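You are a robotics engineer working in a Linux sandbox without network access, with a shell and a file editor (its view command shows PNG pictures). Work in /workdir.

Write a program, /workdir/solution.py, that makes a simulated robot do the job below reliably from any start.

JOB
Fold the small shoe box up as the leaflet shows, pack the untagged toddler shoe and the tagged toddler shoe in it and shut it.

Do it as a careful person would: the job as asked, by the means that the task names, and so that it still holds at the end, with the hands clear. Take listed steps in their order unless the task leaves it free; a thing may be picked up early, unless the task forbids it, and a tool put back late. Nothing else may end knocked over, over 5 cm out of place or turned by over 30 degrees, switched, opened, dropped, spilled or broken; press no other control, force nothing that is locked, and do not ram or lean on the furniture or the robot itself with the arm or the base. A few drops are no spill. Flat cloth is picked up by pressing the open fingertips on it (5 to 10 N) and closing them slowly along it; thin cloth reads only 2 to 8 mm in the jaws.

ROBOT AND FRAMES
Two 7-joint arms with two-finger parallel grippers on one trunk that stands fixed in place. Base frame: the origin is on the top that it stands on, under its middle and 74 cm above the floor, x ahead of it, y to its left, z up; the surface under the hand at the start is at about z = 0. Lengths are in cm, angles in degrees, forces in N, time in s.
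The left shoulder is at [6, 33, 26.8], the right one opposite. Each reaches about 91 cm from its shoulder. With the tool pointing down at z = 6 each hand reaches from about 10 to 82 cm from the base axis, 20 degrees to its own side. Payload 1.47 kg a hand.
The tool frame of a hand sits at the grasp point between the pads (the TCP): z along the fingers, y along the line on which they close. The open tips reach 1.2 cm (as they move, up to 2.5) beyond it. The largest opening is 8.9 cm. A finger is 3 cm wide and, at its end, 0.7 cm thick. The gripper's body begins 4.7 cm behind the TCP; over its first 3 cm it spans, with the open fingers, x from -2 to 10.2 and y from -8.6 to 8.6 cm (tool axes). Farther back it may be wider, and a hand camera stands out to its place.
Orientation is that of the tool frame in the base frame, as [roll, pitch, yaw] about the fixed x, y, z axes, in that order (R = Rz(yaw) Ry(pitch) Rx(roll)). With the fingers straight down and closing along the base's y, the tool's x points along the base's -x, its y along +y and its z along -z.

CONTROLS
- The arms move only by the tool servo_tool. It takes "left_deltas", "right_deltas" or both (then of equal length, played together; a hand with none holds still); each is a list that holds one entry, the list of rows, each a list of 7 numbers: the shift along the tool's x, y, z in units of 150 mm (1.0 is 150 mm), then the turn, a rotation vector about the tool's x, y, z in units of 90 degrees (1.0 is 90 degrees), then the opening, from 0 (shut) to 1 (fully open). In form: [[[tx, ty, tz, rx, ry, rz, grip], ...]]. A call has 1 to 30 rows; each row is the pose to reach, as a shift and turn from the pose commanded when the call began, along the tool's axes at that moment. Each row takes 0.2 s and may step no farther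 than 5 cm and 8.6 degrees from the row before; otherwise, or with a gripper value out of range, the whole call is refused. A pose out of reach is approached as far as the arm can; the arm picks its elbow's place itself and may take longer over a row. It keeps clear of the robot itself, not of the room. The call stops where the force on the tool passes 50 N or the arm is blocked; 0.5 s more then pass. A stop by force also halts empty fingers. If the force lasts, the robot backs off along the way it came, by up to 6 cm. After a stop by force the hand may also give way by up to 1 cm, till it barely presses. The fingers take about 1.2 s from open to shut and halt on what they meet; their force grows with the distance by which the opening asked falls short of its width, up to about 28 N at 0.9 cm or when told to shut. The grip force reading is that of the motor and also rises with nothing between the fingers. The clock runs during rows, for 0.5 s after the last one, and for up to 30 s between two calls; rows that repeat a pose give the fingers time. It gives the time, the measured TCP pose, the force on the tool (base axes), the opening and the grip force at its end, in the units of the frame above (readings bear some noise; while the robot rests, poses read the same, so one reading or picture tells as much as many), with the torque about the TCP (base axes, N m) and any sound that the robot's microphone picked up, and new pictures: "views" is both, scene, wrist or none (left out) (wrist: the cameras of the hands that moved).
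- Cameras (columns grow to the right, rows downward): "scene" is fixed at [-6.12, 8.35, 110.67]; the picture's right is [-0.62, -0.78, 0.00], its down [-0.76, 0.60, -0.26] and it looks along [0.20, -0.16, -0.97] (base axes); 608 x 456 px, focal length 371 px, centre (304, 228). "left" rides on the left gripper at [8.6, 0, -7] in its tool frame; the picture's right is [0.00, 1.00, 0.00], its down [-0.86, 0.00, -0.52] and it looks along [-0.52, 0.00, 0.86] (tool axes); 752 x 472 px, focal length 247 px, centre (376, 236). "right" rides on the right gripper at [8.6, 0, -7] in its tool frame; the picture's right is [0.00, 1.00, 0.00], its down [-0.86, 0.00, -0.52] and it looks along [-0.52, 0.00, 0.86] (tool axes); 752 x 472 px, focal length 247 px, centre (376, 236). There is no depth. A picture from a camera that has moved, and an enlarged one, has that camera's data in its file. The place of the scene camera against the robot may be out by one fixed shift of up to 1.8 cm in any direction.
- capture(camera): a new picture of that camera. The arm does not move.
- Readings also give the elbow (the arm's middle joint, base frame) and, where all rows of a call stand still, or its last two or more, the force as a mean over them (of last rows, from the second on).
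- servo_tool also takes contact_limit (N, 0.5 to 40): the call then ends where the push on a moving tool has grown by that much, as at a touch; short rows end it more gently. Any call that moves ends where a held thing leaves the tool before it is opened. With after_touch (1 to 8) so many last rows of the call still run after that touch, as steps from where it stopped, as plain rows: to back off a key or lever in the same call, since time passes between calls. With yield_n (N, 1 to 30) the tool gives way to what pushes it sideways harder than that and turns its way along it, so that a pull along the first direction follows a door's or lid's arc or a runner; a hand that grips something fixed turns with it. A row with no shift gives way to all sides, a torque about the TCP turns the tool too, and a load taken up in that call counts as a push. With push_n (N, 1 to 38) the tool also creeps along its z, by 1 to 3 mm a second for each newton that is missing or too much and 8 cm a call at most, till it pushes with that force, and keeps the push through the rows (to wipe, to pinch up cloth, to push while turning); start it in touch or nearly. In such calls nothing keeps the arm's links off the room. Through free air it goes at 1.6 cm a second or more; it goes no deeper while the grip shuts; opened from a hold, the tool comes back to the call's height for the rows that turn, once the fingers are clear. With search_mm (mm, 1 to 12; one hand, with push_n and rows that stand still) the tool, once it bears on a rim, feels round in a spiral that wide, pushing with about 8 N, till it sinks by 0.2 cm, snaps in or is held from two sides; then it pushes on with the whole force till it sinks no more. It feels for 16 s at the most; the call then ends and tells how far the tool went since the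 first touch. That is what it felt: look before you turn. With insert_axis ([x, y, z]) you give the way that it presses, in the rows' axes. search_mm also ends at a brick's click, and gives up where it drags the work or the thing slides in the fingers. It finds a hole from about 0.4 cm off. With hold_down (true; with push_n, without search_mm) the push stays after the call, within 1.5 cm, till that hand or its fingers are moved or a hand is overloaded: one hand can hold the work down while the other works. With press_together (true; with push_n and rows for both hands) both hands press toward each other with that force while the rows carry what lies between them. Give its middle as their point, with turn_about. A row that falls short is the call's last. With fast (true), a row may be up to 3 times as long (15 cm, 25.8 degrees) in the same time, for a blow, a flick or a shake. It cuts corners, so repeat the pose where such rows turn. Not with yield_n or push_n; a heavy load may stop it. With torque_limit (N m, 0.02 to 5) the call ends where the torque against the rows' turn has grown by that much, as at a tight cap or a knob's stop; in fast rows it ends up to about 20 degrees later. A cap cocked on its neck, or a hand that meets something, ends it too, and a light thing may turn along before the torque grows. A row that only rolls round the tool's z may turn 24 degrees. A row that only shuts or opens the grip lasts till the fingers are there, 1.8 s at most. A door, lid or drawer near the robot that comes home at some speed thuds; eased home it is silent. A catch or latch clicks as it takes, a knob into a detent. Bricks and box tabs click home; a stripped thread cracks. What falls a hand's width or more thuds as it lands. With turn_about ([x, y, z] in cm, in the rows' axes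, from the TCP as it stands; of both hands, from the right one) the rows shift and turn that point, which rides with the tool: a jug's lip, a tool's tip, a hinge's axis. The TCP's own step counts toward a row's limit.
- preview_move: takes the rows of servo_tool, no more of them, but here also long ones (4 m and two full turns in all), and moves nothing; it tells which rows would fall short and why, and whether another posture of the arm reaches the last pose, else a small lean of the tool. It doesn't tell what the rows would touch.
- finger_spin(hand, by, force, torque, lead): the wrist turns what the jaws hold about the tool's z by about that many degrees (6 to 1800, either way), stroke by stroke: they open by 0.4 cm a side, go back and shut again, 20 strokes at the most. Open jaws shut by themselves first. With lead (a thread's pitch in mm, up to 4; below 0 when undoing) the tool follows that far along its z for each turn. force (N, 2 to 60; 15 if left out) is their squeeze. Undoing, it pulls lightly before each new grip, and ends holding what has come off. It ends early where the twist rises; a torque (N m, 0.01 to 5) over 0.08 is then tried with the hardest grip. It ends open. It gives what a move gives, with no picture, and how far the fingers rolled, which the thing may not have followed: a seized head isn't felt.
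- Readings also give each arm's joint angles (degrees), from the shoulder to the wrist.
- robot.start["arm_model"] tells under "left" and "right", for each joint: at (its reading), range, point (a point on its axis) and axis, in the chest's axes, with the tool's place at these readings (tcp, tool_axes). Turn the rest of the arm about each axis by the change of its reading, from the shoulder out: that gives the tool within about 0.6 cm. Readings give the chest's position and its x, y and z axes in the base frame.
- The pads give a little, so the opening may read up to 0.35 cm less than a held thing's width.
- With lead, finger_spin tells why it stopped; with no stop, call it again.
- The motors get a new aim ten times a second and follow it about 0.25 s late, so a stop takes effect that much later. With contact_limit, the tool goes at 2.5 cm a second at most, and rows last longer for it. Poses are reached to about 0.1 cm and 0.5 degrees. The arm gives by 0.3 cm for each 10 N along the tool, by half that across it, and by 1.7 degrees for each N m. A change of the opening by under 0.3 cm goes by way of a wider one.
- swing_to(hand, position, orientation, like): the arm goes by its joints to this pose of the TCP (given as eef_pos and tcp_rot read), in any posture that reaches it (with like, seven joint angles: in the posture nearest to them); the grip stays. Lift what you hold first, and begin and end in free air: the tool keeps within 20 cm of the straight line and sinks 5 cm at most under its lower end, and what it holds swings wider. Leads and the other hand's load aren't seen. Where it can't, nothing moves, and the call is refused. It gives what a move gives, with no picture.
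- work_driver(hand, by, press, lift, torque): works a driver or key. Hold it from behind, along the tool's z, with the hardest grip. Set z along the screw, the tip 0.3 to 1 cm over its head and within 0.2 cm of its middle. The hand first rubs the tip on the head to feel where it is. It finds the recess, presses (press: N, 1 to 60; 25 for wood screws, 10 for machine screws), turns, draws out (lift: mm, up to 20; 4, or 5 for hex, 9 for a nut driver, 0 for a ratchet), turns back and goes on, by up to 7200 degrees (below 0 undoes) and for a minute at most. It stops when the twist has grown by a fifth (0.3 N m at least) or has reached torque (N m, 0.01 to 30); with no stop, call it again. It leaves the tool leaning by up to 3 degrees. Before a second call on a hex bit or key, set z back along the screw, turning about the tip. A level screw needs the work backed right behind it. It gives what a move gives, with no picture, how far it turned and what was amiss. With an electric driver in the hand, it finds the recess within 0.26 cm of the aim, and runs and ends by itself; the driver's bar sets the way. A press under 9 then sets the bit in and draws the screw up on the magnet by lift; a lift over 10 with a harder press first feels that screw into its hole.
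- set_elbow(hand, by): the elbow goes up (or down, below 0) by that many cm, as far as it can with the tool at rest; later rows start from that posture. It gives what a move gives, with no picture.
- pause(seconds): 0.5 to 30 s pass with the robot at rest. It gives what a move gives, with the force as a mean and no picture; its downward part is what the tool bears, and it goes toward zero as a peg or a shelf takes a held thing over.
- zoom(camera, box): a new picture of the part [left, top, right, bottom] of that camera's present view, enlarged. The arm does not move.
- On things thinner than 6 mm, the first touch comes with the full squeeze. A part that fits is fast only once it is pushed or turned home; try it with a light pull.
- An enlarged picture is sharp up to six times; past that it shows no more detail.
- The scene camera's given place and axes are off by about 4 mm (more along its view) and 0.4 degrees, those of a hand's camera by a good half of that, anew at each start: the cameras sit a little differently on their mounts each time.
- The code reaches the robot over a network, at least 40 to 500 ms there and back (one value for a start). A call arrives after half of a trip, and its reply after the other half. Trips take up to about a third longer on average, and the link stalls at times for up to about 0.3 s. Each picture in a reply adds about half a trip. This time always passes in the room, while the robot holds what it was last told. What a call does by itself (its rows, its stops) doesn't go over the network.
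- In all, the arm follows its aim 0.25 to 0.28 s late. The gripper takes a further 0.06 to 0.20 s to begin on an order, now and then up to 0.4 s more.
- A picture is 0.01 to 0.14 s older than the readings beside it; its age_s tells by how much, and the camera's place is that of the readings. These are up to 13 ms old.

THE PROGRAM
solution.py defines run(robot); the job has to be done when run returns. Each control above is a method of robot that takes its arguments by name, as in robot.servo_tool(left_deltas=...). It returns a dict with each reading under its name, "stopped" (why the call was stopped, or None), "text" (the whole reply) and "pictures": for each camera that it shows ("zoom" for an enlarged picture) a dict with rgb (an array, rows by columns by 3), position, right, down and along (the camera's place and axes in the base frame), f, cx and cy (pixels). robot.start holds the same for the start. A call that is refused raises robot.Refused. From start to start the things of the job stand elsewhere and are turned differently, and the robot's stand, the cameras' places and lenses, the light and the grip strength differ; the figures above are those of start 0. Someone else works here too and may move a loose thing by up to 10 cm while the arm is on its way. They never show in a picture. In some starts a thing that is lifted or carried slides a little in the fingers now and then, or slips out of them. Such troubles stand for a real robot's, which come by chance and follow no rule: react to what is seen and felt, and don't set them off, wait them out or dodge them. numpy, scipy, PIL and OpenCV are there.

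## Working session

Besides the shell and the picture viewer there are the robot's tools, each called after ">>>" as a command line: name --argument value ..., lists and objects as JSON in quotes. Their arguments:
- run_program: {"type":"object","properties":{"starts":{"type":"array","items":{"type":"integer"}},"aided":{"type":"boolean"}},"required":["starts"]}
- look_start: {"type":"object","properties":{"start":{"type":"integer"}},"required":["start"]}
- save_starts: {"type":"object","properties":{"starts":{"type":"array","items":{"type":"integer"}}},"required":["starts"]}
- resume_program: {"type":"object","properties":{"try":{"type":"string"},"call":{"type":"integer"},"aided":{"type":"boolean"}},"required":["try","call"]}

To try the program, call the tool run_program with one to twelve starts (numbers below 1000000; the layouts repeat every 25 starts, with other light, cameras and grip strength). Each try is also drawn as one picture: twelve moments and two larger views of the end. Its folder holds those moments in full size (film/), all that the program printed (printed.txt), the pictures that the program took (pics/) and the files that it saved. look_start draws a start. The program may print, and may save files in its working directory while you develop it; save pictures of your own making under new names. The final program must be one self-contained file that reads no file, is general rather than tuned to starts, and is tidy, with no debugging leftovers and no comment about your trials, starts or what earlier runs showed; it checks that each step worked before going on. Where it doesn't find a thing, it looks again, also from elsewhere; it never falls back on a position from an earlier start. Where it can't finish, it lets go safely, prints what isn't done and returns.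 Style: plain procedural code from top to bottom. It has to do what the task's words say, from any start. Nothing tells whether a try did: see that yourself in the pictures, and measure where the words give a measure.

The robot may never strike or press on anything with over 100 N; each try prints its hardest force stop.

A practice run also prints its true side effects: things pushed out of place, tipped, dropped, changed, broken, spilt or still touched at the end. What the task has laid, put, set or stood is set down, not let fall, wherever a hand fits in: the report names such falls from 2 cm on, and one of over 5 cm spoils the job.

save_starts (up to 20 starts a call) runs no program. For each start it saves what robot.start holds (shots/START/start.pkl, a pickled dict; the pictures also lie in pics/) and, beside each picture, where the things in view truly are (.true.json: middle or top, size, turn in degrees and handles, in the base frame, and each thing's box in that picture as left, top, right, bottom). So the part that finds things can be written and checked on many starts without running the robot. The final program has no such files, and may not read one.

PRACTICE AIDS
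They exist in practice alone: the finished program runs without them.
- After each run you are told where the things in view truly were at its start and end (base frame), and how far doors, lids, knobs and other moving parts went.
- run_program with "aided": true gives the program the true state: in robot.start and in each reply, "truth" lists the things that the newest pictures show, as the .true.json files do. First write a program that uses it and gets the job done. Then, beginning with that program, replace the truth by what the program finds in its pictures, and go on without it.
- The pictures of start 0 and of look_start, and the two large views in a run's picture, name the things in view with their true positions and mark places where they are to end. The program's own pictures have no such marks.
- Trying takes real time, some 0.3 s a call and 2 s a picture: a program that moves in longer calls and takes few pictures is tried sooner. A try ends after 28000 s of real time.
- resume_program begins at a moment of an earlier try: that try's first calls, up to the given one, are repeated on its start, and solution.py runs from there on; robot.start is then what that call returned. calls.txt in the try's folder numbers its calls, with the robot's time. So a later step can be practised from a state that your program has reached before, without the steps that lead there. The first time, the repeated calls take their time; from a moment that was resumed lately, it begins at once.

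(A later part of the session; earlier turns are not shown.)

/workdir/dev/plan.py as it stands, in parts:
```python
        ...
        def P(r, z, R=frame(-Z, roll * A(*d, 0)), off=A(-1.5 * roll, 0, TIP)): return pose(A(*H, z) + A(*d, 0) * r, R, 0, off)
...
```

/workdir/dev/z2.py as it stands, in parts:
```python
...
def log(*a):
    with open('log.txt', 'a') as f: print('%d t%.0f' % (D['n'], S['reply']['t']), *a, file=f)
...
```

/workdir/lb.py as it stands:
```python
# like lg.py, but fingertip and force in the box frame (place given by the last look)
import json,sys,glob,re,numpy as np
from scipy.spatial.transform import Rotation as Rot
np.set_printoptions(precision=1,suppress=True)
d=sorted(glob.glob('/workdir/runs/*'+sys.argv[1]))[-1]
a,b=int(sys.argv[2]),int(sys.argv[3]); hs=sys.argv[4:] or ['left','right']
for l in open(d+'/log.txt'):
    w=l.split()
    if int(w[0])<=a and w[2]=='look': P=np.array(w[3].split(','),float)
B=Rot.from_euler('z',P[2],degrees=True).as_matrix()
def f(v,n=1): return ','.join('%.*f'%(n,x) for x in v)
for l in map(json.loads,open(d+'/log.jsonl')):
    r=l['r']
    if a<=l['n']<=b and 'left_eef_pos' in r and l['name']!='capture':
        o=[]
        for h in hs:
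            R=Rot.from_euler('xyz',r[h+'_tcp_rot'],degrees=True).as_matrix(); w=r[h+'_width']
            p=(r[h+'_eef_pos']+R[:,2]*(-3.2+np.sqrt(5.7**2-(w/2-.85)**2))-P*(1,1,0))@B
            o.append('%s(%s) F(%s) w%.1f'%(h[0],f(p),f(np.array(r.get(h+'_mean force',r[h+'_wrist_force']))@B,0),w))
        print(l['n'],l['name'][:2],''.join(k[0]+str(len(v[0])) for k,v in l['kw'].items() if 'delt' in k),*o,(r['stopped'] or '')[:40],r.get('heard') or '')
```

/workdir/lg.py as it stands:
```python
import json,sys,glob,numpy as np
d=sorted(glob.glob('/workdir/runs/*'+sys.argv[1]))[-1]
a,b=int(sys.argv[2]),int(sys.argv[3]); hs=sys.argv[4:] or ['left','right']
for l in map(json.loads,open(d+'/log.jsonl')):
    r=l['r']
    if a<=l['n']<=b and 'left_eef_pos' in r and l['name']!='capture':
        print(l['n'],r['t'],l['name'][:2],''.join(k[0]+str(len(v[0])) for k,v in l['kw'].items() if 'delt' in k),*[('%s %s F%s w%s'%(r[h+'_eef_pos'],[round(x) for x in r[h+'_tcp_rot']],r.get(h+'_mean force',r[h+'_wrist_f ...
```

```bash
cd /workdir; for s in 25 26 27 28 29 30 34 35 36 37; do echo "--- $s"; grep -E "AGAIN|stop |REFUSED|heard" runs/061_start$s/log.txt | cut -c1-200 | grep -v "slid off" | head -12; done
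```

```text
--- 25
19 t33 REFUSED swing_to it found no way there; nothing moved
20 t34 REFUSED swing_to it found no way there; nothing moved
20 t34 AGAIN it found no way there; nothing moved move_aside>take>transfer>swing>swing
32 t50 REFUSED swing_to it found no way there; nothing moved
33 t52 REFUSED swing_to it found no way there; nothing moved
34 t53 REFUSED swing_to it found no way there; nothing moved
34 t53 AGAIN it found no way there; nothing moved move_aside>take>transfer>swing>swing>swing
40 t61 REFUSED swing_to it found no way there; nothing moved
41 t63 REFUSED swing_to it found no way there; nothing moved
42 t64 REFUSED swing_to it found no way there; nothing moved
42 t64 AGAIN it found no way there; nothing moved move_aside>take>transfer>swing>swing>swing
54 t82 REFUSED swing_to it found no way there; nothing moved
--- 26
24 t51   stop servo_tool ['left_'] stopped in row 4 (left hand): the force on the tool changed by as much as was asked; the commanded pose now li
37 t82   stop servo_tool ['right'] stopped in row 12 (right hand): the held thing left the tool; the commanded pose is now the measured one
37 t82 AGAIN the right hand was held up: stopped in row 12 (right hand): the held thing left the tool; the commanded pose is now the measured one move_aside>go
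485 t1074   heard click, click
671 t1458   heard click, click
721 t1574 AGAIN no room to work on the box close>arrange>arrange
723 t1574 AGAIN no room to work on the box close>arrange>arrange
725 t1574 AGAIN no room to work on the box close>arrange>arrange
727 t1574 AGAIN no room to work on the box close>arrange>arrange
729 t1574 AGAIN no room to work on the box close>arrange>arrange
731 t1574 AGAIN no room to work on the box close>arrange>arrange
--- 27
28 t47   stop servo_tool ['left_'] stopped in row 4 (left hand): the force on the tool changed by as much as was asked; the commanded pose now li
--- 28
44 t98   stop servo_tool ['left_'] stopped in row 4 (left hand): the force on the tool changed by as much as was asked; the commanded pose now li
482 t1103   stop servo_tool ['left_'] stopped in row 22 (left hand): the force on the tool changed by as much as was asked; the commanded pose now l
482 t1103 AGAIN the left hand was held up: stopped in row 22 (left hand): the force on the tool changed by as much as was asked; the commanded pose now lies on the ro make_fold>arrange>arrange>drag>dr
547 t1242   stop servo_tool ['left_'] stopped in row 8 (left hand): the force on the tool passed its limit at 59 N (the readings are from after the 
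547 t1242 AGAIN the left hand was held up: stopped in row 8 (left hand): the force on the tool passed its limit at 59 N (the readings are from after the stop); the co make_fold>roll_wall>go
548 t1244   stop servo_tool ['left_'] stopped in row 4 (left hand): the held thing left the tool; the commanded pose is now the measured one
--- 29
28 t51   stop servo_tool ['left_'] stopped in row 4 (left hand): the force on the tool changed by as much as was asked; the commanded pose now li
44 t85   stop servo_tool ['right'] stopped in row 4 (right hand): the force on the tool changed by as much as was asked; the commanded pose now l
534 t1065   stop servo_tool ['left_'] stopped in row 6 (left hand): the force on the tool passed its limit at 53 N (the readings are from after the 
534 t1065 AGAIN the left hand was held up: stopped in row 6 (left hand): the force on the tool passed its limit at 53 N (the readings are from after the stop); the co make_fold>roll_wall>go
535 t1066   stop servo_tool ['left_'] stopped in row 5 (left hand): the held thing left the tool; the commanded pose is now the measured one
536 t1068   stop servo_tool ['left_'] stopped in row 4 (left hand): the held thing left the tool; the commanded pose is now the measured one
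--- 30
467 t926   stop servo_tool ['left_'] stopped in row 16 (left hand): the force on the tool changed by as much as was asked; the commanded pose now l
467 t926 AGAIN the left hand was held up: stopped in row 16 (left hand): the force on the tool changed by as much as was asked; the commanded pose now lies on the ro make_fold>arrange>arrange>drag>dra
602 t1179   stop servo_tool ['left_'] stopped in row 5 (left hand): the force on the tool passed its limit at 67 N (the readings are from after the 
602 t1179 AGAIN the left hand was held up: stopped in row 5 (left hand): the force on the tool passed its limit at 67 N (the readings are from after the stop); the co make_fold>roll_wall>go
--- 34
28 t53   stop servo_tool ['left_'] stopped in row 4 (left hand): the force on the tool changed by as much as was asked; the commanded pose now li
--- 35
40 t73   stop servo_tool ['right'] stopped in row 2 (right hand): the force on the tool changed by as much as was asked; the commanded pose now l
54 t98   stop servo_tool ['right'] stopped in row 4 (right hand): the force on the tool changed by as much as was asked; the commanded pose now l
487 t908   stop servo_tool ['right'] stopped in row 14 (right hand): the held thing left the tool; the commanded pose is now the measured one
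--- 36
512 t989   stop servo_tool ['left_'] stopped in row 4 (left hand): the held thing left the tool; the commanded pose is now the measured one
513 t990   stop servo_tool ['left_'] stopped in row 3 (left hand): the held thing left the tool; the commanded pose is now the measured one
514 t991   stop servo_tool ['left_'] stopped in row 4 (left hand): the held thing left the tool; the commanded pose is now the measured one
516 t994   stop servo_tool ['left_'] stopped in row 2 (left hand): the force on the tool passed its limit at 54 N (the readings are from after the 
516 t994 AGAIN the left hand was held up: stopped in row 2 (left hand): the force on the tool passed its limit at 54 N (the readings are from after the stop); the co make_fold>roll_wall>go
517 t996   stop servo_tool ['left_'] stopped in row 7 (left hand): the held thing left the tool; the commanded pose is now the measured one
--- 37
26 t48   stop servo_tool ['left_'] stopped in row 4 (left hand): the force on the tool changed by as much as was asked; the commanded pose now li
42 t77   stop servo_tool ['right'] stopped in row 3 (right hand): the force on the tool changed by as much as was asked; the commanded pose now l
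58 t108   stop servo_tool ['right'] stopped in row 4 (right hand): the force on the tool changed by as much as was asked; the commanded pose now l
88 t160   stop servo_tool ['right'] stopped in row 4 (right hand): the force on the tool changed by as much as was asked; the commanded pose now l
243 t438 AGAIN no free way for the left arm make_fold>fold_over>catch_edge>approach>approach>transfer
264 t469 AGAIN no free way for the left arm make_fold>fold_over>catch_edge>approach>approach>transfer
```

```bash
cd /workdir; echo 27; python3 lb.py 061_start27 546 560; echo 34; python3 lb.py 061_start34 468 482;  echo 26; grep -n "outer', 1" runs/061_start26/log.txt; python3 lb.py 061_start26 455 492; cat an2.py
```

```text
27
547 se r7 l(4.1,-5.8,3.3) F(0,-0,0) w0.2 r(-10.7,13.1,1.9) F(0,0,2) w0.0  
548 se r11 l(4.1,-5.9,3.3) F(1,-2,1) w0.2 r(-8.3,12.1,1.8) F(-1,2,0) w0.0  
549 se r29 l(4.0,-5.9,3.3) F(0,-3,-0) w0.2 r(-8.2,4.0,6.1) F(-0,0,7) w0.0  
550 se r5 l(4.0,-5.8,3.3) F(-1,-1,0) w0.2 r(-8.2,3.4,6.0) F(0,0,4) w0.0  
551 se r3 l(4.0,-5.8,3.3) F(-1,-1,0) w0.2 r(-8.2,3.3,5.9) F(-0,-0,6) w0.0  
552 se r3 l(4.1,-5.8,3.3) F(-1,-1,0) w0.2 r(-8.2,3.3,5.9) F(0,-1,7) w0.0  
553 se r3 l(4.1,-5.8,3.3) F(-1,-1,0) w0.2 r(-8.2,3.2,5.8) F(-1,-1,8) w0.0  
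554 se r5 l(4.1,-5.8,3.3) F(-1,-1,0) w0.2 r(-8.3,2.7,5.6) F(-1,1,6) w0.0  
555 se r4 l(4.1,-5.8,3.3) F(-1,-1,0) w0.2 r(-8.2,2.6,5.6) F(-1,1,9) w0.0  
556 se r3 l(4.1,-5.8,3.3) F(-1,-1,0) w0.2 r(-8.2,2.6,5.5) F(-1,0,10) w0.0  
557 se r3 l(4.1,-5.7,3.3) F(-0,-0,0) w0.2 r(-8.2,3.0,4.4) F(-0,-0,1) w0.0  
558 se r5 l(4.1,-5.8,3.3) F(0,0,0) w0.2 r(-8.3,3.0,3.9) F(-0,-0,0) w0.0  
559 se l3 l(4.1,-5.8,3.2) F(0,-0,-0) w2.2 r(-8.3,3.0,3.9) F(-0,-0,0) w0.0  
560 se l8 l(4.1,-5.8,12.2) F(1,-1,0) w2.2 r(-8.3,3.0,3.9) F(-1,0,-0) w0.0  
34
469 se r7 l(4.0,-5.6,3.3) F(-0,-0,1) w0.2 r(-10.6,13.2,2.0) F(-1,0,-0) w0.0  
470 se r11 l(4.0,-5.8,3.3) F(1,-3,1) w0.2 r(-8.2,12.2,1.9) F(-1,3,1) w0.0  
471 se r29 l(4.0,-5.7,3.3) F(-0,-2,0) w0.2 r(-8.1,4.2,6.1) F(0,0,5) w0.0  
472 se r5 l(4.0,-5.7,3.3) F(-0,-0,-0) w0.2 r(-8.2,3.7,5.9) F(-0,0,4) w0.0  
473 se r3 l(4.0,-5.7,3.3) F(-0,-0,-0) w0.2 r(-8.1,3.5,5.8) F(-1,-0,5) w0.0  
474 se r3 l(4.0,-5.7,3.3) F(-1,-0,0) w0.2 r(-8.1,3.5,5.8) F(0,-1,6) w0.0  
475 se r3 l(4.0,-5.7,3.2) F(-0,-0,-0) w0.2 r(-8.1,3.5,5.8) F(-1,-1,8) w0.0  
476 se r5 l(4.0,-5.7,3.2) F(-0,0,0) w0.2 r(-8.1,3.0,5.5) F(-1,1,5) w0.0  
477 se r4 l(4.0,-5.7,3.3) F(0,-0,0) w0.2 r(-8.1,3.1,4.8) F(-0,0,1) w0.0  
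478 se r5 l(4.0,-5.7,3.3) F(-0,0,0) w0.2 r(-8.1,3.3,4.2) F(0,-0,1) w0.0  
479 se r4 l(4.0,-5.7,3.3) F(-0,-0,0) w0.2 r(-8.1,3.2,3.9) F(0,-0,0) w0.0  
480 se r5 l(4.0,-5.7,3.3) F(0,-0,-0) w0.2 r(-8.2,3.3,3.3) F(-0,-0,-0) w0.0  
481 se l3 l(4.0,-5.7,3.2) F(-0,0,0) w2.2 r(-8.2,3.2,3.3) F(-0,-0,-0) w0.0  
482 se l7 l(4.0,-5.8,12.2) F(-0,-0,0) w2.2 r(-8.2,3.2,3.3) F(0,0,0) w0.0  
26
78:391 t860 == folding the crease ('outer', 1)
83:422 t927 == folding the crease ('outer', 1)
455 sw  l(4.0,-5.8,3.3) F(-0,1,0) w0.2 r(-5.2,11.5,22.0) F(-0,-1,0) w0.0  
456 sw  l(4.0,-5.8,3.3) F(1,0,-1) w0.2 r(-10.5,13.3,8.9) F(0,0,-1) w0.0  
457 se r2 l(4.0,-5.8,3.3) F(-1,0,-0) w0.2 r(-10.6,13.3,8.9) F(-0,-0,1) w0.0  
459 se r7 l(4.0,-5.8,3.3) F(-0,-0,-0) w0.2 r(-10.7,13.2,1.8) F(-0,-1,0) w0.0  
460 se r11 l(4.0,-5.8,3.3) F(1,-1,-1) w0.2 r(-8.3,12.2,1.8) F(-0,2,1) w0.0  
461 se r29 l(4.1,-5.8,3.3) F(-0,-3,-0) w0.2 r(-8.1,4.0,6.1) F(0,0,6) w0.0  
462 se r5 l(4.1,-5.8,3.3) F(-1,-2,-0) w0.2 r(-8.1,3.5,5.9) F(0,-0,5) w0.0  
463 se r3 l(4.1,-5.8,3.3) F(-1,-1,-0) w0.2 r(-8.2,3.4,5.9) F(-0,-1,7) w0.0  
464 se r3 l(4.1,-5.8,3.3) F(-0,-1,0) w0.2 r(-8.2,3.4,5.9) F(-1,-0,8) w0.0  
465 se r5 l(4.1,-5.8,3.3) F(-0,-2,0) w0.2 r(-8.2,2.9,5.7) F(-1,2,7) w0.0  
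466 se r4 l(4.1,-5.8,3.3) F(0,-2,0) w0.2 r(-8.1,2.9,5.6) F(-1,2,10) w0.0  
467 se r3 l(4.1,-5.8,3.3) F(0,-2,0) w0.2 r(-8.1,2.8,5.6) F(-1,3,13) w0.0  
468 se l3 l(4.1,-5.8,3.3) F(0,-0,-0) w3.1 r(-8.1,2.8,5.6) F(-1,2,13) w0.0  
469 se l3 l(4.1,-5.7,10.3) F(-0,-1,0) w3.1 r(-8.1,2.8,5.6) F(-1,2,12) w0.0  
470 se l1 l(4.1,-5.7,11.5) F(0,0,-0) w8.8 r(-8.1,2.8,5.6) F(-1,2,12) w0.0  
471 sw  l(5.8,-6.9,11.1) F(-0,-0,0) w8.8 r(-8.1,2.7,5.6) F(-1,1,12) w0.0  
472 sw  l(17.1,-0.4,12.4) F(1,0,-0) w8.8 r(-8.1,2.7,5.6) F(-2,1,12) w0.0  
473 sw  l(23.4,1.8,13.7) F(0,-1,-1) w8.8 r(-8.1,2.7,5.6) F(-1,2,12) w0.0  
474 se l2 l(23.3,1.9,13.8) F(0,0,1) w8.8 r(-8.1,2.7,5.6) F(-0,0,12) w0.0  
476 se l6 l(23.4,1.8,5.7) F(0,-1,0) w8.8 r(-8.1,2.7,5.6) F(-1,1,12) w0.0  
477 se l23 l(12.1,1.7,6.5) F(6,-1,5) w8.6 r(-8.2,2.7,5.6) F(-2,1,11) w0.0  
478 se l16 l(6.9,1.7,6.5) F(2,1,4) w4.0 r(-8.1,2.7,5.5) F(-1,1,11) w0.0  
479 se l11 l(7.0,1.8,2.3) F(1,-0,1) w3.0 r(-8.2,3.1,4.8) F(-0,-0,1) w0.0  
480 se l9 l(7.9,1.8,1.9) F(-0,1,2) w0.6 r(-8.2,3.1,4.8) F(0,0,0) w0.0  
481 se l8 l(7.9,1.7,1.6) F(1,4,14) w0.6 r(-8.2,3.1,4.8) F(0,-0,0) w0.0  
482 se l4 l(7.9,1.6,1.5) F(2,5,18) w0.6 r(-8.2,3.1,4.8) F(-0,-0,-0) w0.0  
483 se l5 l(7.8,1.5,1.3) F(3,7,24) w0.6 r(-8.2,3.1,4.8) F(-0,-0,-0) w0.0  
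484 se l4 l(7.8,1.5,1.1) F(2,8,29) w0.6 r(-8.2,3.1,4.8) F(-0,-0,0) w0.0  
485 se l5 l(7.8,1.3,1.1) F(3,9,35) w0.6 r(-8.2,3.1,4.8) F(-0,-1,0) w0.0  click, click
486 se l11 l(7.9,1.8,2.1) F(-0,0,-0) w2.2 r(-8.2,3.1,4.7) F(-0,-0,0) w0.0  
487 se l5 l(8.0,-1.7,9.3) F(1,-0,0) w2.2 r(-8.2,3.1,4.7) F(0,-1,-0) w0.0  
488 se r2 l(8.0,-1.7,9.3) F(0,-0,-1) w2.2 r(-8.2,3.2,7.7) F(-0,0,0) w0.0  
489 se r3 l(8.0,-1.7,9.3) F(-0,-0,-0) w2.2 r(-8.2,3.1,14.7) F(-1,0,-0) w0.0  
492 sw  l(8.0,-1.7,9.3) F(1,-1,0) w2.2 r(-12.5,18.9,8.0) F(-0,0,0) w0.0  
import json,glob,sys,numpy as np
from scipy.spatial.transform import Rotation as Rot
for d in sorted(sum([glob.glob('/workdir/runs/%s_*'%r) for r in sys.argv[1:]],[])):
    looks=[(int(w[0]),np.array(w[3].split(','),float)) for w in map(str.split,open(d+'/log.txt')) if w[2]=='look']
    out=[];T={};on=False
    for l in map(json.loads,open(d+'/log.jsonl')):
        r=l['r']
        for o in r.get('truth') or []:
            if 'now' in o: T[o['name'][15:]]=o['now']
        if T.get('back wall',0)>30 and l['name']=='servo_tool' and not on:
            h=[k for k in l['kw'] if 'deltas' in k][0][:-7]; on=l['n']
            P=[p for n,p in looks if n<=on][-1]; B=Rot.from_euler('z',P[2],degrees=True).as_matrix()
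            z=Rot.from_euler('xyz',r[h+'_tcp_rot'],degrees=True).as_matrix()[:,2]@B; out.append('%s n%d out%.0f fr%.0f'%(h[0],on,*np.degrees(np.arcsin(z[:2]))))
        if on and l['name']=='servo_tool' and h+'_deltas' in l['kw'] and l['n']<on+25 and len(out)<7 and len(l['kw'][h+'_deltas'][0])>4:
            F=np.array(r.get(h+'_mean force',r[h+'_wrist_force']))@B
            out.append('%.0f/%.0f/e%.0f/F%.0f'%(T['back wall'],T['lid'],T['left back ear'],F[2]))
    print(d[-11:],*out)
```

```bash
cd /workdir; cat > lt.py <<'E'
# lt.py RUN a b hand names... : fingertip/force in box frame plus true crease angles
import json,sys,glob,numpy as np
from scipy.spatial.transform import Rotation as Rot
d=sorted(glob.glob('/workdir/runs/*'+sys.argv[1]))[-1]
a,b=int(sys.argv[2]),int(sys.argv[3]); hs=[{'l':'left','r':'right'}[c] for c in sys.argv[4]]
KEY = {'front wall': 'front', 'back wall': 'back', 'lid': 'lid', 'tuck flap': 'tuck'}
for s,n in (('+','right '),('-','left ')):
    for x,y in (('front ear','fe'),('back ear','be'),('lid wing','w'),('outer wall','o'),('wall top','t'),('inner wall','i')): KEY[n+x]=y+s
for l in open(d+'/log.txt'):
    w=l.split()
    if int(w[0])<=a and w[2]=='look': P=np.array(w[3].split(','),float)
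B=Rot.from_euler('z',P[2],degrees=True).as_matrix()
def f(v,n=1): return ','.join('%.*f'%(n,x) for x in v)
for l in map(json.loads,open(d+'/log.jsonl')):
    r=l['r']
    if a<=l['n']<=b and 'left_eef_pos' in r and l['name']!='capture':
        o=[]; T={}
        for t in r.get('truth') or []:
            k=t['name'][15:]
            if k in KEY: T[KEY[k]]='%.0f'%t['now']
            if t['name']=='small shoe box': T['box']=f((np.array(t['centre'])-P*(1,1,0))@B)+',%.0f'%((t['yaw']-P[2]+180)%360-180)
        for h in hs:
            R=Rot.from_euler('xyz',r[h+'_tcp_rot'],degrees=True).as_matrix(); w=r[h+'_width']
            p=(r[h+'_eef_pos']+R[:,2]*(-3.2+np.sqrt(5.7**2-(w/2-.85)**2))-P*(1,1,0))@B
            o.append('%s(%s) F(%s) w%.1f'%(h[0],f(p),f(np.array(r.get(h+'_mean force',r[h+'_wrist_force']))@B,0),w))
        print(l['n'],'t%.0f'%r['t'],''.join(k[0]+str(len(v[0])) for k,v in l['kw'].items() if 'delt' in k) or l['name'][:2],*o,*['%s=%s'%(k,T.get(k,'?')) for k in sys.argv[5:]],(r['stopped'] or '')[15:50],r.get('heard') or '')
E
python3 lt.py 061_start27 548 558 r back lid be- w- box; python3 lt.py 061_start34 470 480 r back lid be- w- box; python3 lt.py 061_start26 460 480 r back lid be- w- box;  python3 an2.py 061
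```

```text
548 t1038 r11 r(-8.3,12.1,1.8) F(-1,2,0) w0.0 back=0 lid=0 be-=96 w-=96 box=-0.1,-0.3,0.1,1  
549 t1045 r29 r(-8.2,4.0,6.1) F(-0,0,7) w0.0 back=83 lid=-2 be-=108 w-=108 box=-0.2,-0.4,0.1,1  
550 t1047 r5 r(-8.2,3.4,6.0) F(0,0,4) w0.0 back=88 lid=-1 be-=106 w-=104 box=-0.2,-0.1,0.1,1  
551 t1048 r3 r(-8.2,3.3,5.9) F(-0,-0,6) w0.0 back=90 lid=-1 be-=106 w-=103 box=-0.2,-0.1,0.1,1  
552 t1049 r3 r(-8.2,3.3,5.9) F(0,-1,7) w0.0 back=91 lid=-1 be-=107 w-=104 box=-0.2,-0.1,0.1,1  
553 t1050 r3 r(-8.2,3.2,5.8) F(-1,-1,8) w0.0 back=91 lid=-1 be-=107 w-=104 box=-0.2,-0.1,0.1,1  
554 t1052 r5 r(-8.3,2.7,5.6) F(-1,1,6) w0.0 back=92 lid=-1 be-=109 w-=96 box=-0.2,-0.1,0.1,1  
555 t1053 r4 r(-8.2,2.6,5.6) F(-1,1,9) w0.0 back=92 lid=-1 be-=113 w-=96 box=-0.1,-0.2,0.1,1  
556 t1054 r3 r(-8.2,2.6,5.5) F(-1,0,10) w0.0 back=92 lid=-1 be-=114 w-=96 box=-0.1,-0.2,0.1,1  
557 t1056 r3 r(-8.2,3.0,4.4) F(-0,-0,1) w0.0 back=42 lid=? be-=103 w-=96 box=-0.0,-0.1,0.1,0  
558 t1058 r5 r(-8.3,3.0,3.9) F(-0,-0,0) w0.0 back=42 lid=? be-=104 w-=96 box=-0.0,-0.1,0.1,0  
470 t908 r11 r(-8.2,12.2,1.9) F(-1,3,1) w0.0 back=1 lid=0 be-=95 w-=95 box=-0.0,-0.2,0.2,0  
471 t914 r29 r(-8.1,4.2,6.1) F(0,0,5) w0.0 back=85 lid=-2 be-=107 w-=106 box=0.0,0.0,0.1,0  
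472 t916 r5 r(-8.2,3.7,5.9) F(-0,0,4) w0.0 back=90 lid=-1 be-=105 w-=101 box=0.0,0.0,0.1,0  
473 t917 r3 r(-8.1,3.5,5.8) F(-1,-0,5) w0.0 back=91 lid=-1 be-=106 w-=101 box=0.0,0.0,0.1,0  
474 t919 r3 r(-8.1,3.5,5.8) F(0,-1,6) w0.0 back=92 lid=-1 be-=105 w-=100 box=0.0,0.0,0.1,0  
475 t920 r3 r(-8.1,3.5,5.8) F(-1,-1,8) w0.0 back=92 lid=-1 be-=105 w-=100 box=0.0,0.0,0.1,0  
476 t922 r5 r(-8.1,3.0,5.5) F(-1,1,5) w0.0 back=92 lid=-1 be-=117 w-=95 box=0.1,-0.0,0.1,0  
477 t923 r4 r(-8.1,3.1,4.8) F(-0,0,1) w0.0 back=41 lid=? be-=98 w-=95 box=0.0,0.0,0.2,0  
478 t925 r5 r(-8.1,3.3,4.2) F(0,-0,1) w0.0 back=41 lid=? be-=103 w-=95 box=0.0,0.0,0.2,0  
479 t926 r4 r(-8.1,3.2,3.9) F(0,-0,0) w0.0 back=41 lid=? be-=104 w-=95 box=0.0,0.0,0.2,0  
480 t928 r5 r(-8.2,3.3,3.3) F(-0,-0,-0) w0.0 back=41 lid=? be-=105 w-=95 box=0.0,0.0,0.2,0  
460 t1016 r11 r(-8.3,12.2,1.8) F(-0,2,1) w0.0 back=0 lid=0 be-=94 w-=97 box=0.0,-0.2,0.1,1  
461 t1022 r29 r(-8.1,4.0,6.1) F(0,0,6) w0.0 back=85 lid=-2 be-=104 w-=107 box=0.0,-0.2,0.1,1  
462 t1024 r5 r(-8.1,3.5,5.9) F(0,-0,5) w0.0 back=91 lid=-1 be-=104 w-=105 box=0.1,-0.1,0.1,1  
463 t1026 r3 r(-8.2,3.4,5.9) F(-0,-1,7) w0.0 back=92 lid=-1 be-=103 w-=103 box=0.1,-0.1,0.1,1  
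464 t1027 r3 r(-8.2,3.4,5.9) F(-1,-0,8) w0.0 back=92 lid=-1 be-=103 w-=103 box=0.1,-0.1,0.1,1  
465 t1029 r5 r(-8.2,2.9,5.7) F(-1,2,7) w0.0 back=92 lid=-1 be-=107 w-=96 box=0.1,-0.1,0.1,1  
466 t1031 r4 r(-8.1,2.9,5.6) F(-1,2,10) w0.0 back=92 lid=-1 be-=109 w-=96 box=0.1,-0.1,0.1,1  
467 t1033 r3 r(-8.1,2.8,5.6) F(-1,3,13) w0.0 back=92 lid=-1 be-=110 w-=96 box=0.1,-0.1,0.1,1  
468 t1035 l3 r(-8.1,2.8,5.6) F(-1,2,13) w0.0 back=92 lid=-1 be-=110 w-=96 box=0.1,-0.1,0.1,1  
469 t1036 l3 r(-8.1,2.8,5.6) F(-1,2,12) w0.0 back=92 lid=-2 be-=110 w-=96 box=0.1,-0.1,0.1,1  
470 t1038 l1 r(-8.1,2.8,5.6) F(-1,2,12) w0.0 back=92 lid=-3 be-=110 w-=96 box=0.1,-0.1,0.1,1  
471 t1040 sw r(-8.1,2.7,5.6) F(-1,1,12) w0.0 back=92 lid=-1 be-=110 w-=96 box=0.1,-0.1,0.1,1  
472 t1043 sw r(-8.1,2.7,5.6) F(-2,1,12) w0.0 back=92 lid=-1 be-=110 w-=96 box=0.1,-0.1,0.1,1  
473 t1045 sw r(-8.1,2.7,5.6) F(-1,2,12) w0.0 back=92 lid=-1 be-=110 w-=96 box=0.1,-0.1,0.1,1  
474 t1046 l2 r(-8.1,2.7,5.6) F(-0,0,12) w0.0 back=92 lid=-1 be-=110 w-=96 box=0.1,-0.1,0.1,1  
476 t1049 l6 r(-8.1,2.7,5.6) F(-1,1,12) w0.0 back=92 lid=-1 be-=110 w-=96 box=0.1,-0.1,0.1,1  
477 t1054 l23 r(-8.2,2.7,5.6) F(-2,1,11) w0.0 back=? lid=? be-=112 w-=96 box=-0.1,-0.4,0.1,-1  
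478 t1059 l16 r(-8.1,2.7,5.5) F(-1,1,11) w0.0 back=? lid=-5 be-=116 w-=96 box=-0.2,-0.5,0.1,-1  
479 t1062 l11 r(-8.2,3.1,4.8) F(-0,-0,1) w0.0 back=85 lid=? be-=108 w-=96 box=0.4,-0.4,0.1,-0  
480 t1064 l9 r(-8.2,3.1,4.8) F(0,0,0) w0.0 back=85 lid=? be-=116 w-=96 box=-0.0,-0.4,0.1,-0  
061_start25
061_start26 r n461 out22 fr-0 85/-2/e104/F6 91/-1/e104/F5 92/-1/e107/F7
061_start27 r n549 out23 fr-0 83/-2/e108/F7 88/-1/e106/F4 92/-1/e109/F6 42/-1/e104/F0 42/0/e93/F-0
061_start28 r n526 out23 fr-0 81/-2/e106/F6 86/-2/e106/F4 92/-1/e107/F6 36/0/e94/F-0
061_start29 r n512 out23 fr-1 81/-2/e104/F6 88/-2/e105/F4 92/-1/e106/F7
061_start30 r n582 out23 fr-0 82/-2/e106/F6 87/-1/e105/F5 92/-1/e109/F6 36/-1/e94/F0
061_start34 r n471 out22 fr6 85/-2/e107/F5 90/-1/e105/F4 92/-1/e117/F5 41/-1/e103/F1 41/-1/e105/F-0 40/-0/e93/F0
061_start35 l n473 out23 fr1 76/-3/e103/F15 83/-2/e103/F15 90/-2/e103/F10
061_start36 r n490 out23 fr-1 82/-2/e105/F5 88/-1/e104/F3 92/-1/e107/F6
061_start37 r n554 out22 fr-0 83/-2/e109/F7 90/-2/e108/F5 92/-1/e110/F5
```

```bash
cd /workdir; python3 lt.py 061_start28 526 548 lr back be- be+ fe+ o+ t+ i+ box | grep -v " sw "; python3 lt.py 061_start29 512 535 lr back be- be+ fe+ o+ t+ i+ box| grep -v " sw "
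```

```text
526 t1199 r29 l(4.0,-5.9,3.3) F(1,-3,0) w0.2 r(-8.1,4.1,6.1) F(-0,0,6) w0.0 back=81 be-=106 be+=94 fe+=92 o+=39 t+=? i+=? box=0.1,-0.3,0.1,1  
527 t1201 r5 l(4.0,-5.8,3.3) F(-1,-2,0) w0.2 r(-8.1,3.6,6.0) F(0,0,4) w0.0 back=86 be-=106 be+=94 fe+=92 o+=39 t+=? i+=? box=0.0,-0.2,0.1,1  
528 t1202 r3 l(4.0,-5.8,3.3) F(-1,-2,-0) w0.2 r(-8.1,3.5,5.9) F(-0,0,5) w0.0 back=87 be-=106 be+=94 fe+=92 o+=39 t+=? i+=? box=0.0,-0.2,0.1,1  
529 t1204 r3 l(4.0,-5.8,3.3) F(-1,-1,0) w0.2 r(-8.1,3.4,5.9) F(-0,-0,6) w0.0 back=88 be-=106 be+=94 fe+=92 o+=39 t+=? i+=? box=0.1,-0.2,0.1,1  
530 t1205 r3 l(4.0,-5.8,3.3) F(-1,-1,-0) w0.2 r(-8.1,3.3,5.9) F(-0,-1,7) w0.0 back=89 be-=107 be+=94 fe+=92 o+=39 t+=? i+=? box=0.1,-0.2,0.1,1  
531 t1207 r5 l(4.0,-5.8,3.3) F(-1,-1,0) w0.2 r(-8.2,2.8,5.7) F(-0,1,6) w0.0 back=92 be-=107 be+=94 fe+=92 o+=39 t+=? i+=? box=0.1,-0.2,0.1,1  
532 t1209 r4 l(4.0,-5.8,3.3) F(-0,-1,0) w0.2 r(-8.2,2.8,5.6) F(-1,1,10) w0.0 back=92 be-=108 be+=94 fe+=92 o+=39 t+=? i+=? box=0.1,-0.2,0.1,1  
533 t1211 r3 l(4.0,-5.8,3.3) F(-1,-1,0) w0.2 r(-8.2,2.8,5.6) F(-1,1,11) w0.0 back=92 be-=109 be+=94 fe+=92 o+=39 t+=? i+=? box=0.1,-0.2,0.1,1  
534 t1212 r3 l(4.0,-5.8,3.3) F(-1,-1,-0) w0.2 r(-8.2,2.6,5.5) F(-1,1,11) w0.0 back=92 be-=111 be+=94 fe+=92 o+=39 t+=? i+=? box=0.1,-0.2,0.1,1  
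535 t1214 r3 l(4.0,-5.8,3.3) F(-0,-1,-0) w0.2 r(-8.2,2.6,5.5) F(-1,0,12) w0.0 back=92 be-=114 be+=94 fe+=92 o+=39 t+=? i+=? box=0.1,-0.2,0.1,1  
536 t1216 l3 l(4.0,-5.7,3.3) F(0,-1,-0) w3.1 r(-8.1,2.6,5.5) F(-1,-0,12) w0.0 back=92 be-=114 be+=94 fe+=92 o+=39 t+=? i+=? box=0.1,-0.2,0.1,1  
537 t1217 l3 l(4.1,-5.6,10.3) F(-0,-0,0) w3.1 r(-8.1,2.6,5.5) F(-1,-0,11) w0.0 back=92 be-=115 be+=? fe+=92 o+=? t+=? i+=? box=0.1,-0.2,0.1,1  
538 t1219 l1 l(4.1,-5.6,11.4) F(-0,-0,-0) w8.8 r(-8.1,2.6,5.4) F(-1,0,12) w0.0 back=92 be-=115 be+=? fe+=92 o+=? t+=? i+=? box=0.1,-0.2,0.1,1  
542 t1227 l2 l(23.3,1.9,13.8) F(0,1,0) w8.8 r(-8.1,3.1,4.3) F(-0,-0,-0) w0.0 back=44 be-=98 be+=94 fe+=? o+=? t+=-0 i+=46 box=0.5,-1.3,0.1,-1  
544 t1230 l6 l(23.2,2.0,5.7) F(1,1,-0) w8.8 r(-8.1,3.1,4.3) F(0,-1,-1) w0.0 back=44 be-=99 be+=? fe+=? o+=39 t+=-0 i+=46 box=0.5,-1.3,0.1,-1  
545 t1236 l23 l(11.8,2.0,6.3) F(1,-1,1) w8.8 r(-8.1,3.1,4.3) F(-0,-0,0) w0.0 back=44 be-=119 be+=94 fe+=92 o+=66 t+=4 i+=86 box=-1.4,-1.2,0.1,-4  
546 t1240 l16 l(6.9,1.9,6.5) F(0,0,1) w3.8 r(-8.1,3.1,4.3) F(-0,0,0) w0.0 back=40 be-=120 be+=103 fe+=92 o+=75 t+=6 i+=103 box=-1.7,-1.3,0.1,-4  
547 t1242 l11 l(6.3,1.5,5.5) F(0,0,1) w5.0 r(-8.1,3.1,4.3) F(-0,0,-0) w0.0 back=36 be-=102 be+=109 fe+=94 o+=86 t+=9 i+=105 box=-0.0,-1.8,0.1,-3 8 (left hand): the force on the too 
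548 t1244 l7 l(6.7,0.1,8.2) F(-0,-1,-0) w3.0 r(-8.1,3.1,4.3) F(-0,0,-1) w0.0 back=36 be-=116 be+=95 fe+=92 o+=63 t+=8 i+=93 box=-1.5,-2.5,0.1,-8 4 (left hand): the held thing left  
512 t1022 r29 l(4.2,-5.9,3.2) F(-0,-2,-0) w0.2 r(-8.2,4.2,6.1) F(-0,1,6) w0.0 back=81 be-=104 be+=95 fe+=91 o+=39 t+=6 i+=? box=-0.1,-0.2,0.1,1  
513 t1024 r5 l(4.2,-5.8,3.2) F(-0,-1,0) w0.2 r(-8.1,3.6,6.0) F(-0,1,4) w0.0 back=88 be-=105 be+=95 fe+=91 o+=39 t+=? i+=? box=-0.1,-0.2,0.1,1  
514 t1025 r3 l(4.2,-5.8,3.2) F(-0,-1,0) w0.2 r(-8.2,3.5,6.0) F(0,-0,5) w0.0 back=89 be-=104 be+=95 fe+=91 o+=39 t+=? i+=? box=-0.1,-0.2,0.1,1  
515 t1026 r3 l(4.2,-5.8,3.2) F(-0,-1,-0) w0.2 r(-8.2,3.4,5.9) F(0,-1,7) w0.0 back=89 be-=104 be+=95 fe+=91 o+=39 t+=? i+=? box=-0.1,-0.2,0.1,1  
516 t1028 r3 l(4.2,-5.8,3.2) F(-1,-0,-0) w0.2 r(-8.1,3.3,5.9) F(-0,-1,8) w0.0 back=90 be-=105 be+=95 fe+=91 o+=39 t+=? i+=? box=-0.1,-0.2,0.1,1  
517 t1029 r5 l(4.2,-5.8,3.2) F(-1,-0,0) w0.2 r(-8.3,2.9,5.7) F(-1,2,7) w0.0 back=92 be-=106 be+=95 fe+=91 o+=39 t+=? i+=? box=-0.1,-0.2,0.1,1  
518 t1031 r4 l(4.2,-5.8,3.2) F(-1,-0,-0) w0.2 r(-8.2,2.8,5.6) F(-1,1,10) w0.0 back=92 be-=109 be+=95 fe+=91 o+=39 t+=? i+=? box=-0.1,-0.2,0.1,1  
519 t1032 r3 l(4.2,-5.8,3.2) F(-0,-1,0) w0.2 r(-8.2,2.8,5.6) F(-1,2,11) w0.0 back=92 be-=111 be+=95 fe+=91 o+=39 t+=? i+=? box=-0.1,-0.2,0.1,1  
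520 t1034 r3 l(4.2,-5.8,3.2) F(-0,-1,-0) w0.2 r(-8.2,2.8,5.6) F(-1,2,13) w0.0 back=92 be-=112 be+=95 fe+=91 o+=39 t+=? i+=? box=-0.1,-0.2,0.1,1  
521 t1035 l3 l(4.2,-5.8,3.2) F(0,0,-0) w3.1 r(-8.1,2.8,5.6) F(-1,2,13) w0.0 back=92 be-=112 be+=95 fe+=91 o+=39 t+=? i+=? box=-0.1,-0.2,0.1,1  
522 t1037 l3 l(4.1,-5.9,10.4) F(0,1,-0) w3.1 r(-8.1,2.8,5.6) F(-1,1,13) w0.0 back=92 be-=112 be+=? fe+=91 o+=? t+=? i+=? box=-0.1,-0.2,0.1,1  
523 t1039 l1 l(4.1,-5.9,11.5) F(0,-0,-0) w8.8 r(-8.1,2.8,5.6) F(-1,1,12) w0.0 back=92 be-=112 be+=? fe+=91 o+=? t+=? i+=? box=-0.1,-0.2,0.1,1  
527 t1046 l2 l(23.2,1.8,13.7) F(-0,0,0) w8.8 r(-8.2,2.7,5.5) F(-1,0,13) w0.0 back=92 be-=113 be+=? fe+=? o+=? t+=6 i+=40 box=-0.1,-0.2,0.1,1  
529 t1048 l6 l(23.3,2.0,5.8) F(1,0,-0) w8.8 r(-8.2,2.7,5.5) F(-1,0,12) w0.0 back=92 be-=113 be+=? fe+=? o+=39 t+=6 i+=40 box=-0.1,-0.2,0.1,1  
530 t1054 l23 l(12.0,1.8,6.4) F(6,1,4) w8.6 r(-8.2,2.7,5.5) F(-2,0,13) w0.0 back=? be-=114 be+=95 fe+=90 o+=63 t+=9 i+=57 box=-0.2,-0.3,0.1,-1  
531 t1058 l16 l(6.9,1.7,6.6) F(1,-0,3) w4.0 r(-8.3,3.2,4.5) F(-0,-0,3) w0.0 back=? be-=106 be+=98 fe+=90 o+=90 t+=12 i+=83 box=-0.3,-0.4,0.1,-1  
532 t1060 l11 l(6.4,1.2,3.5) F(-12,8,34) w4.1 r(-8.3,3.3,4.5) F(-0,0,1) w0.0 back=59 be-=111 be+=105 fe+=122 o+=95 t+=3 i+=91 box=-0.3,-1.5,0.1,-0  
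533 t1063 l9 l(7.3,1.0,3.1) F(-11,3,30) w4.4 r(-8.3,3.3,4.5) F(0,-0,0) w0.0 back=61 be-=92 be+=108 fe+=124 o+=98 t+=3 i+=92 box=0.7,-1.6,0.1,-2  
534 t1065 l8 l(7.3,0.9,3.2) F(0,2,11) w3.9 r(-8.3,3.2,4.5) F(-1,-1,0) w0.0 back=62 be-=98 be+=106 fe+=115 o+=96 t+=6 i+=92 box=0.5,-1.7,0.1,-1 6 (left hand): the force on the too 
535 t1066 l8 l(7.4,-0.5,6.4) F(-0,-1,-0) w3.5 r(-8.3,3.3,4.5) F(-1,-0,-0) w0.0 back=45 be-=114 be+=95 fe+=91 o+=85 t+=10 i+=66 box=-1.1,-2.8,0.1,-5 5 (left hand): the held thing left  
```

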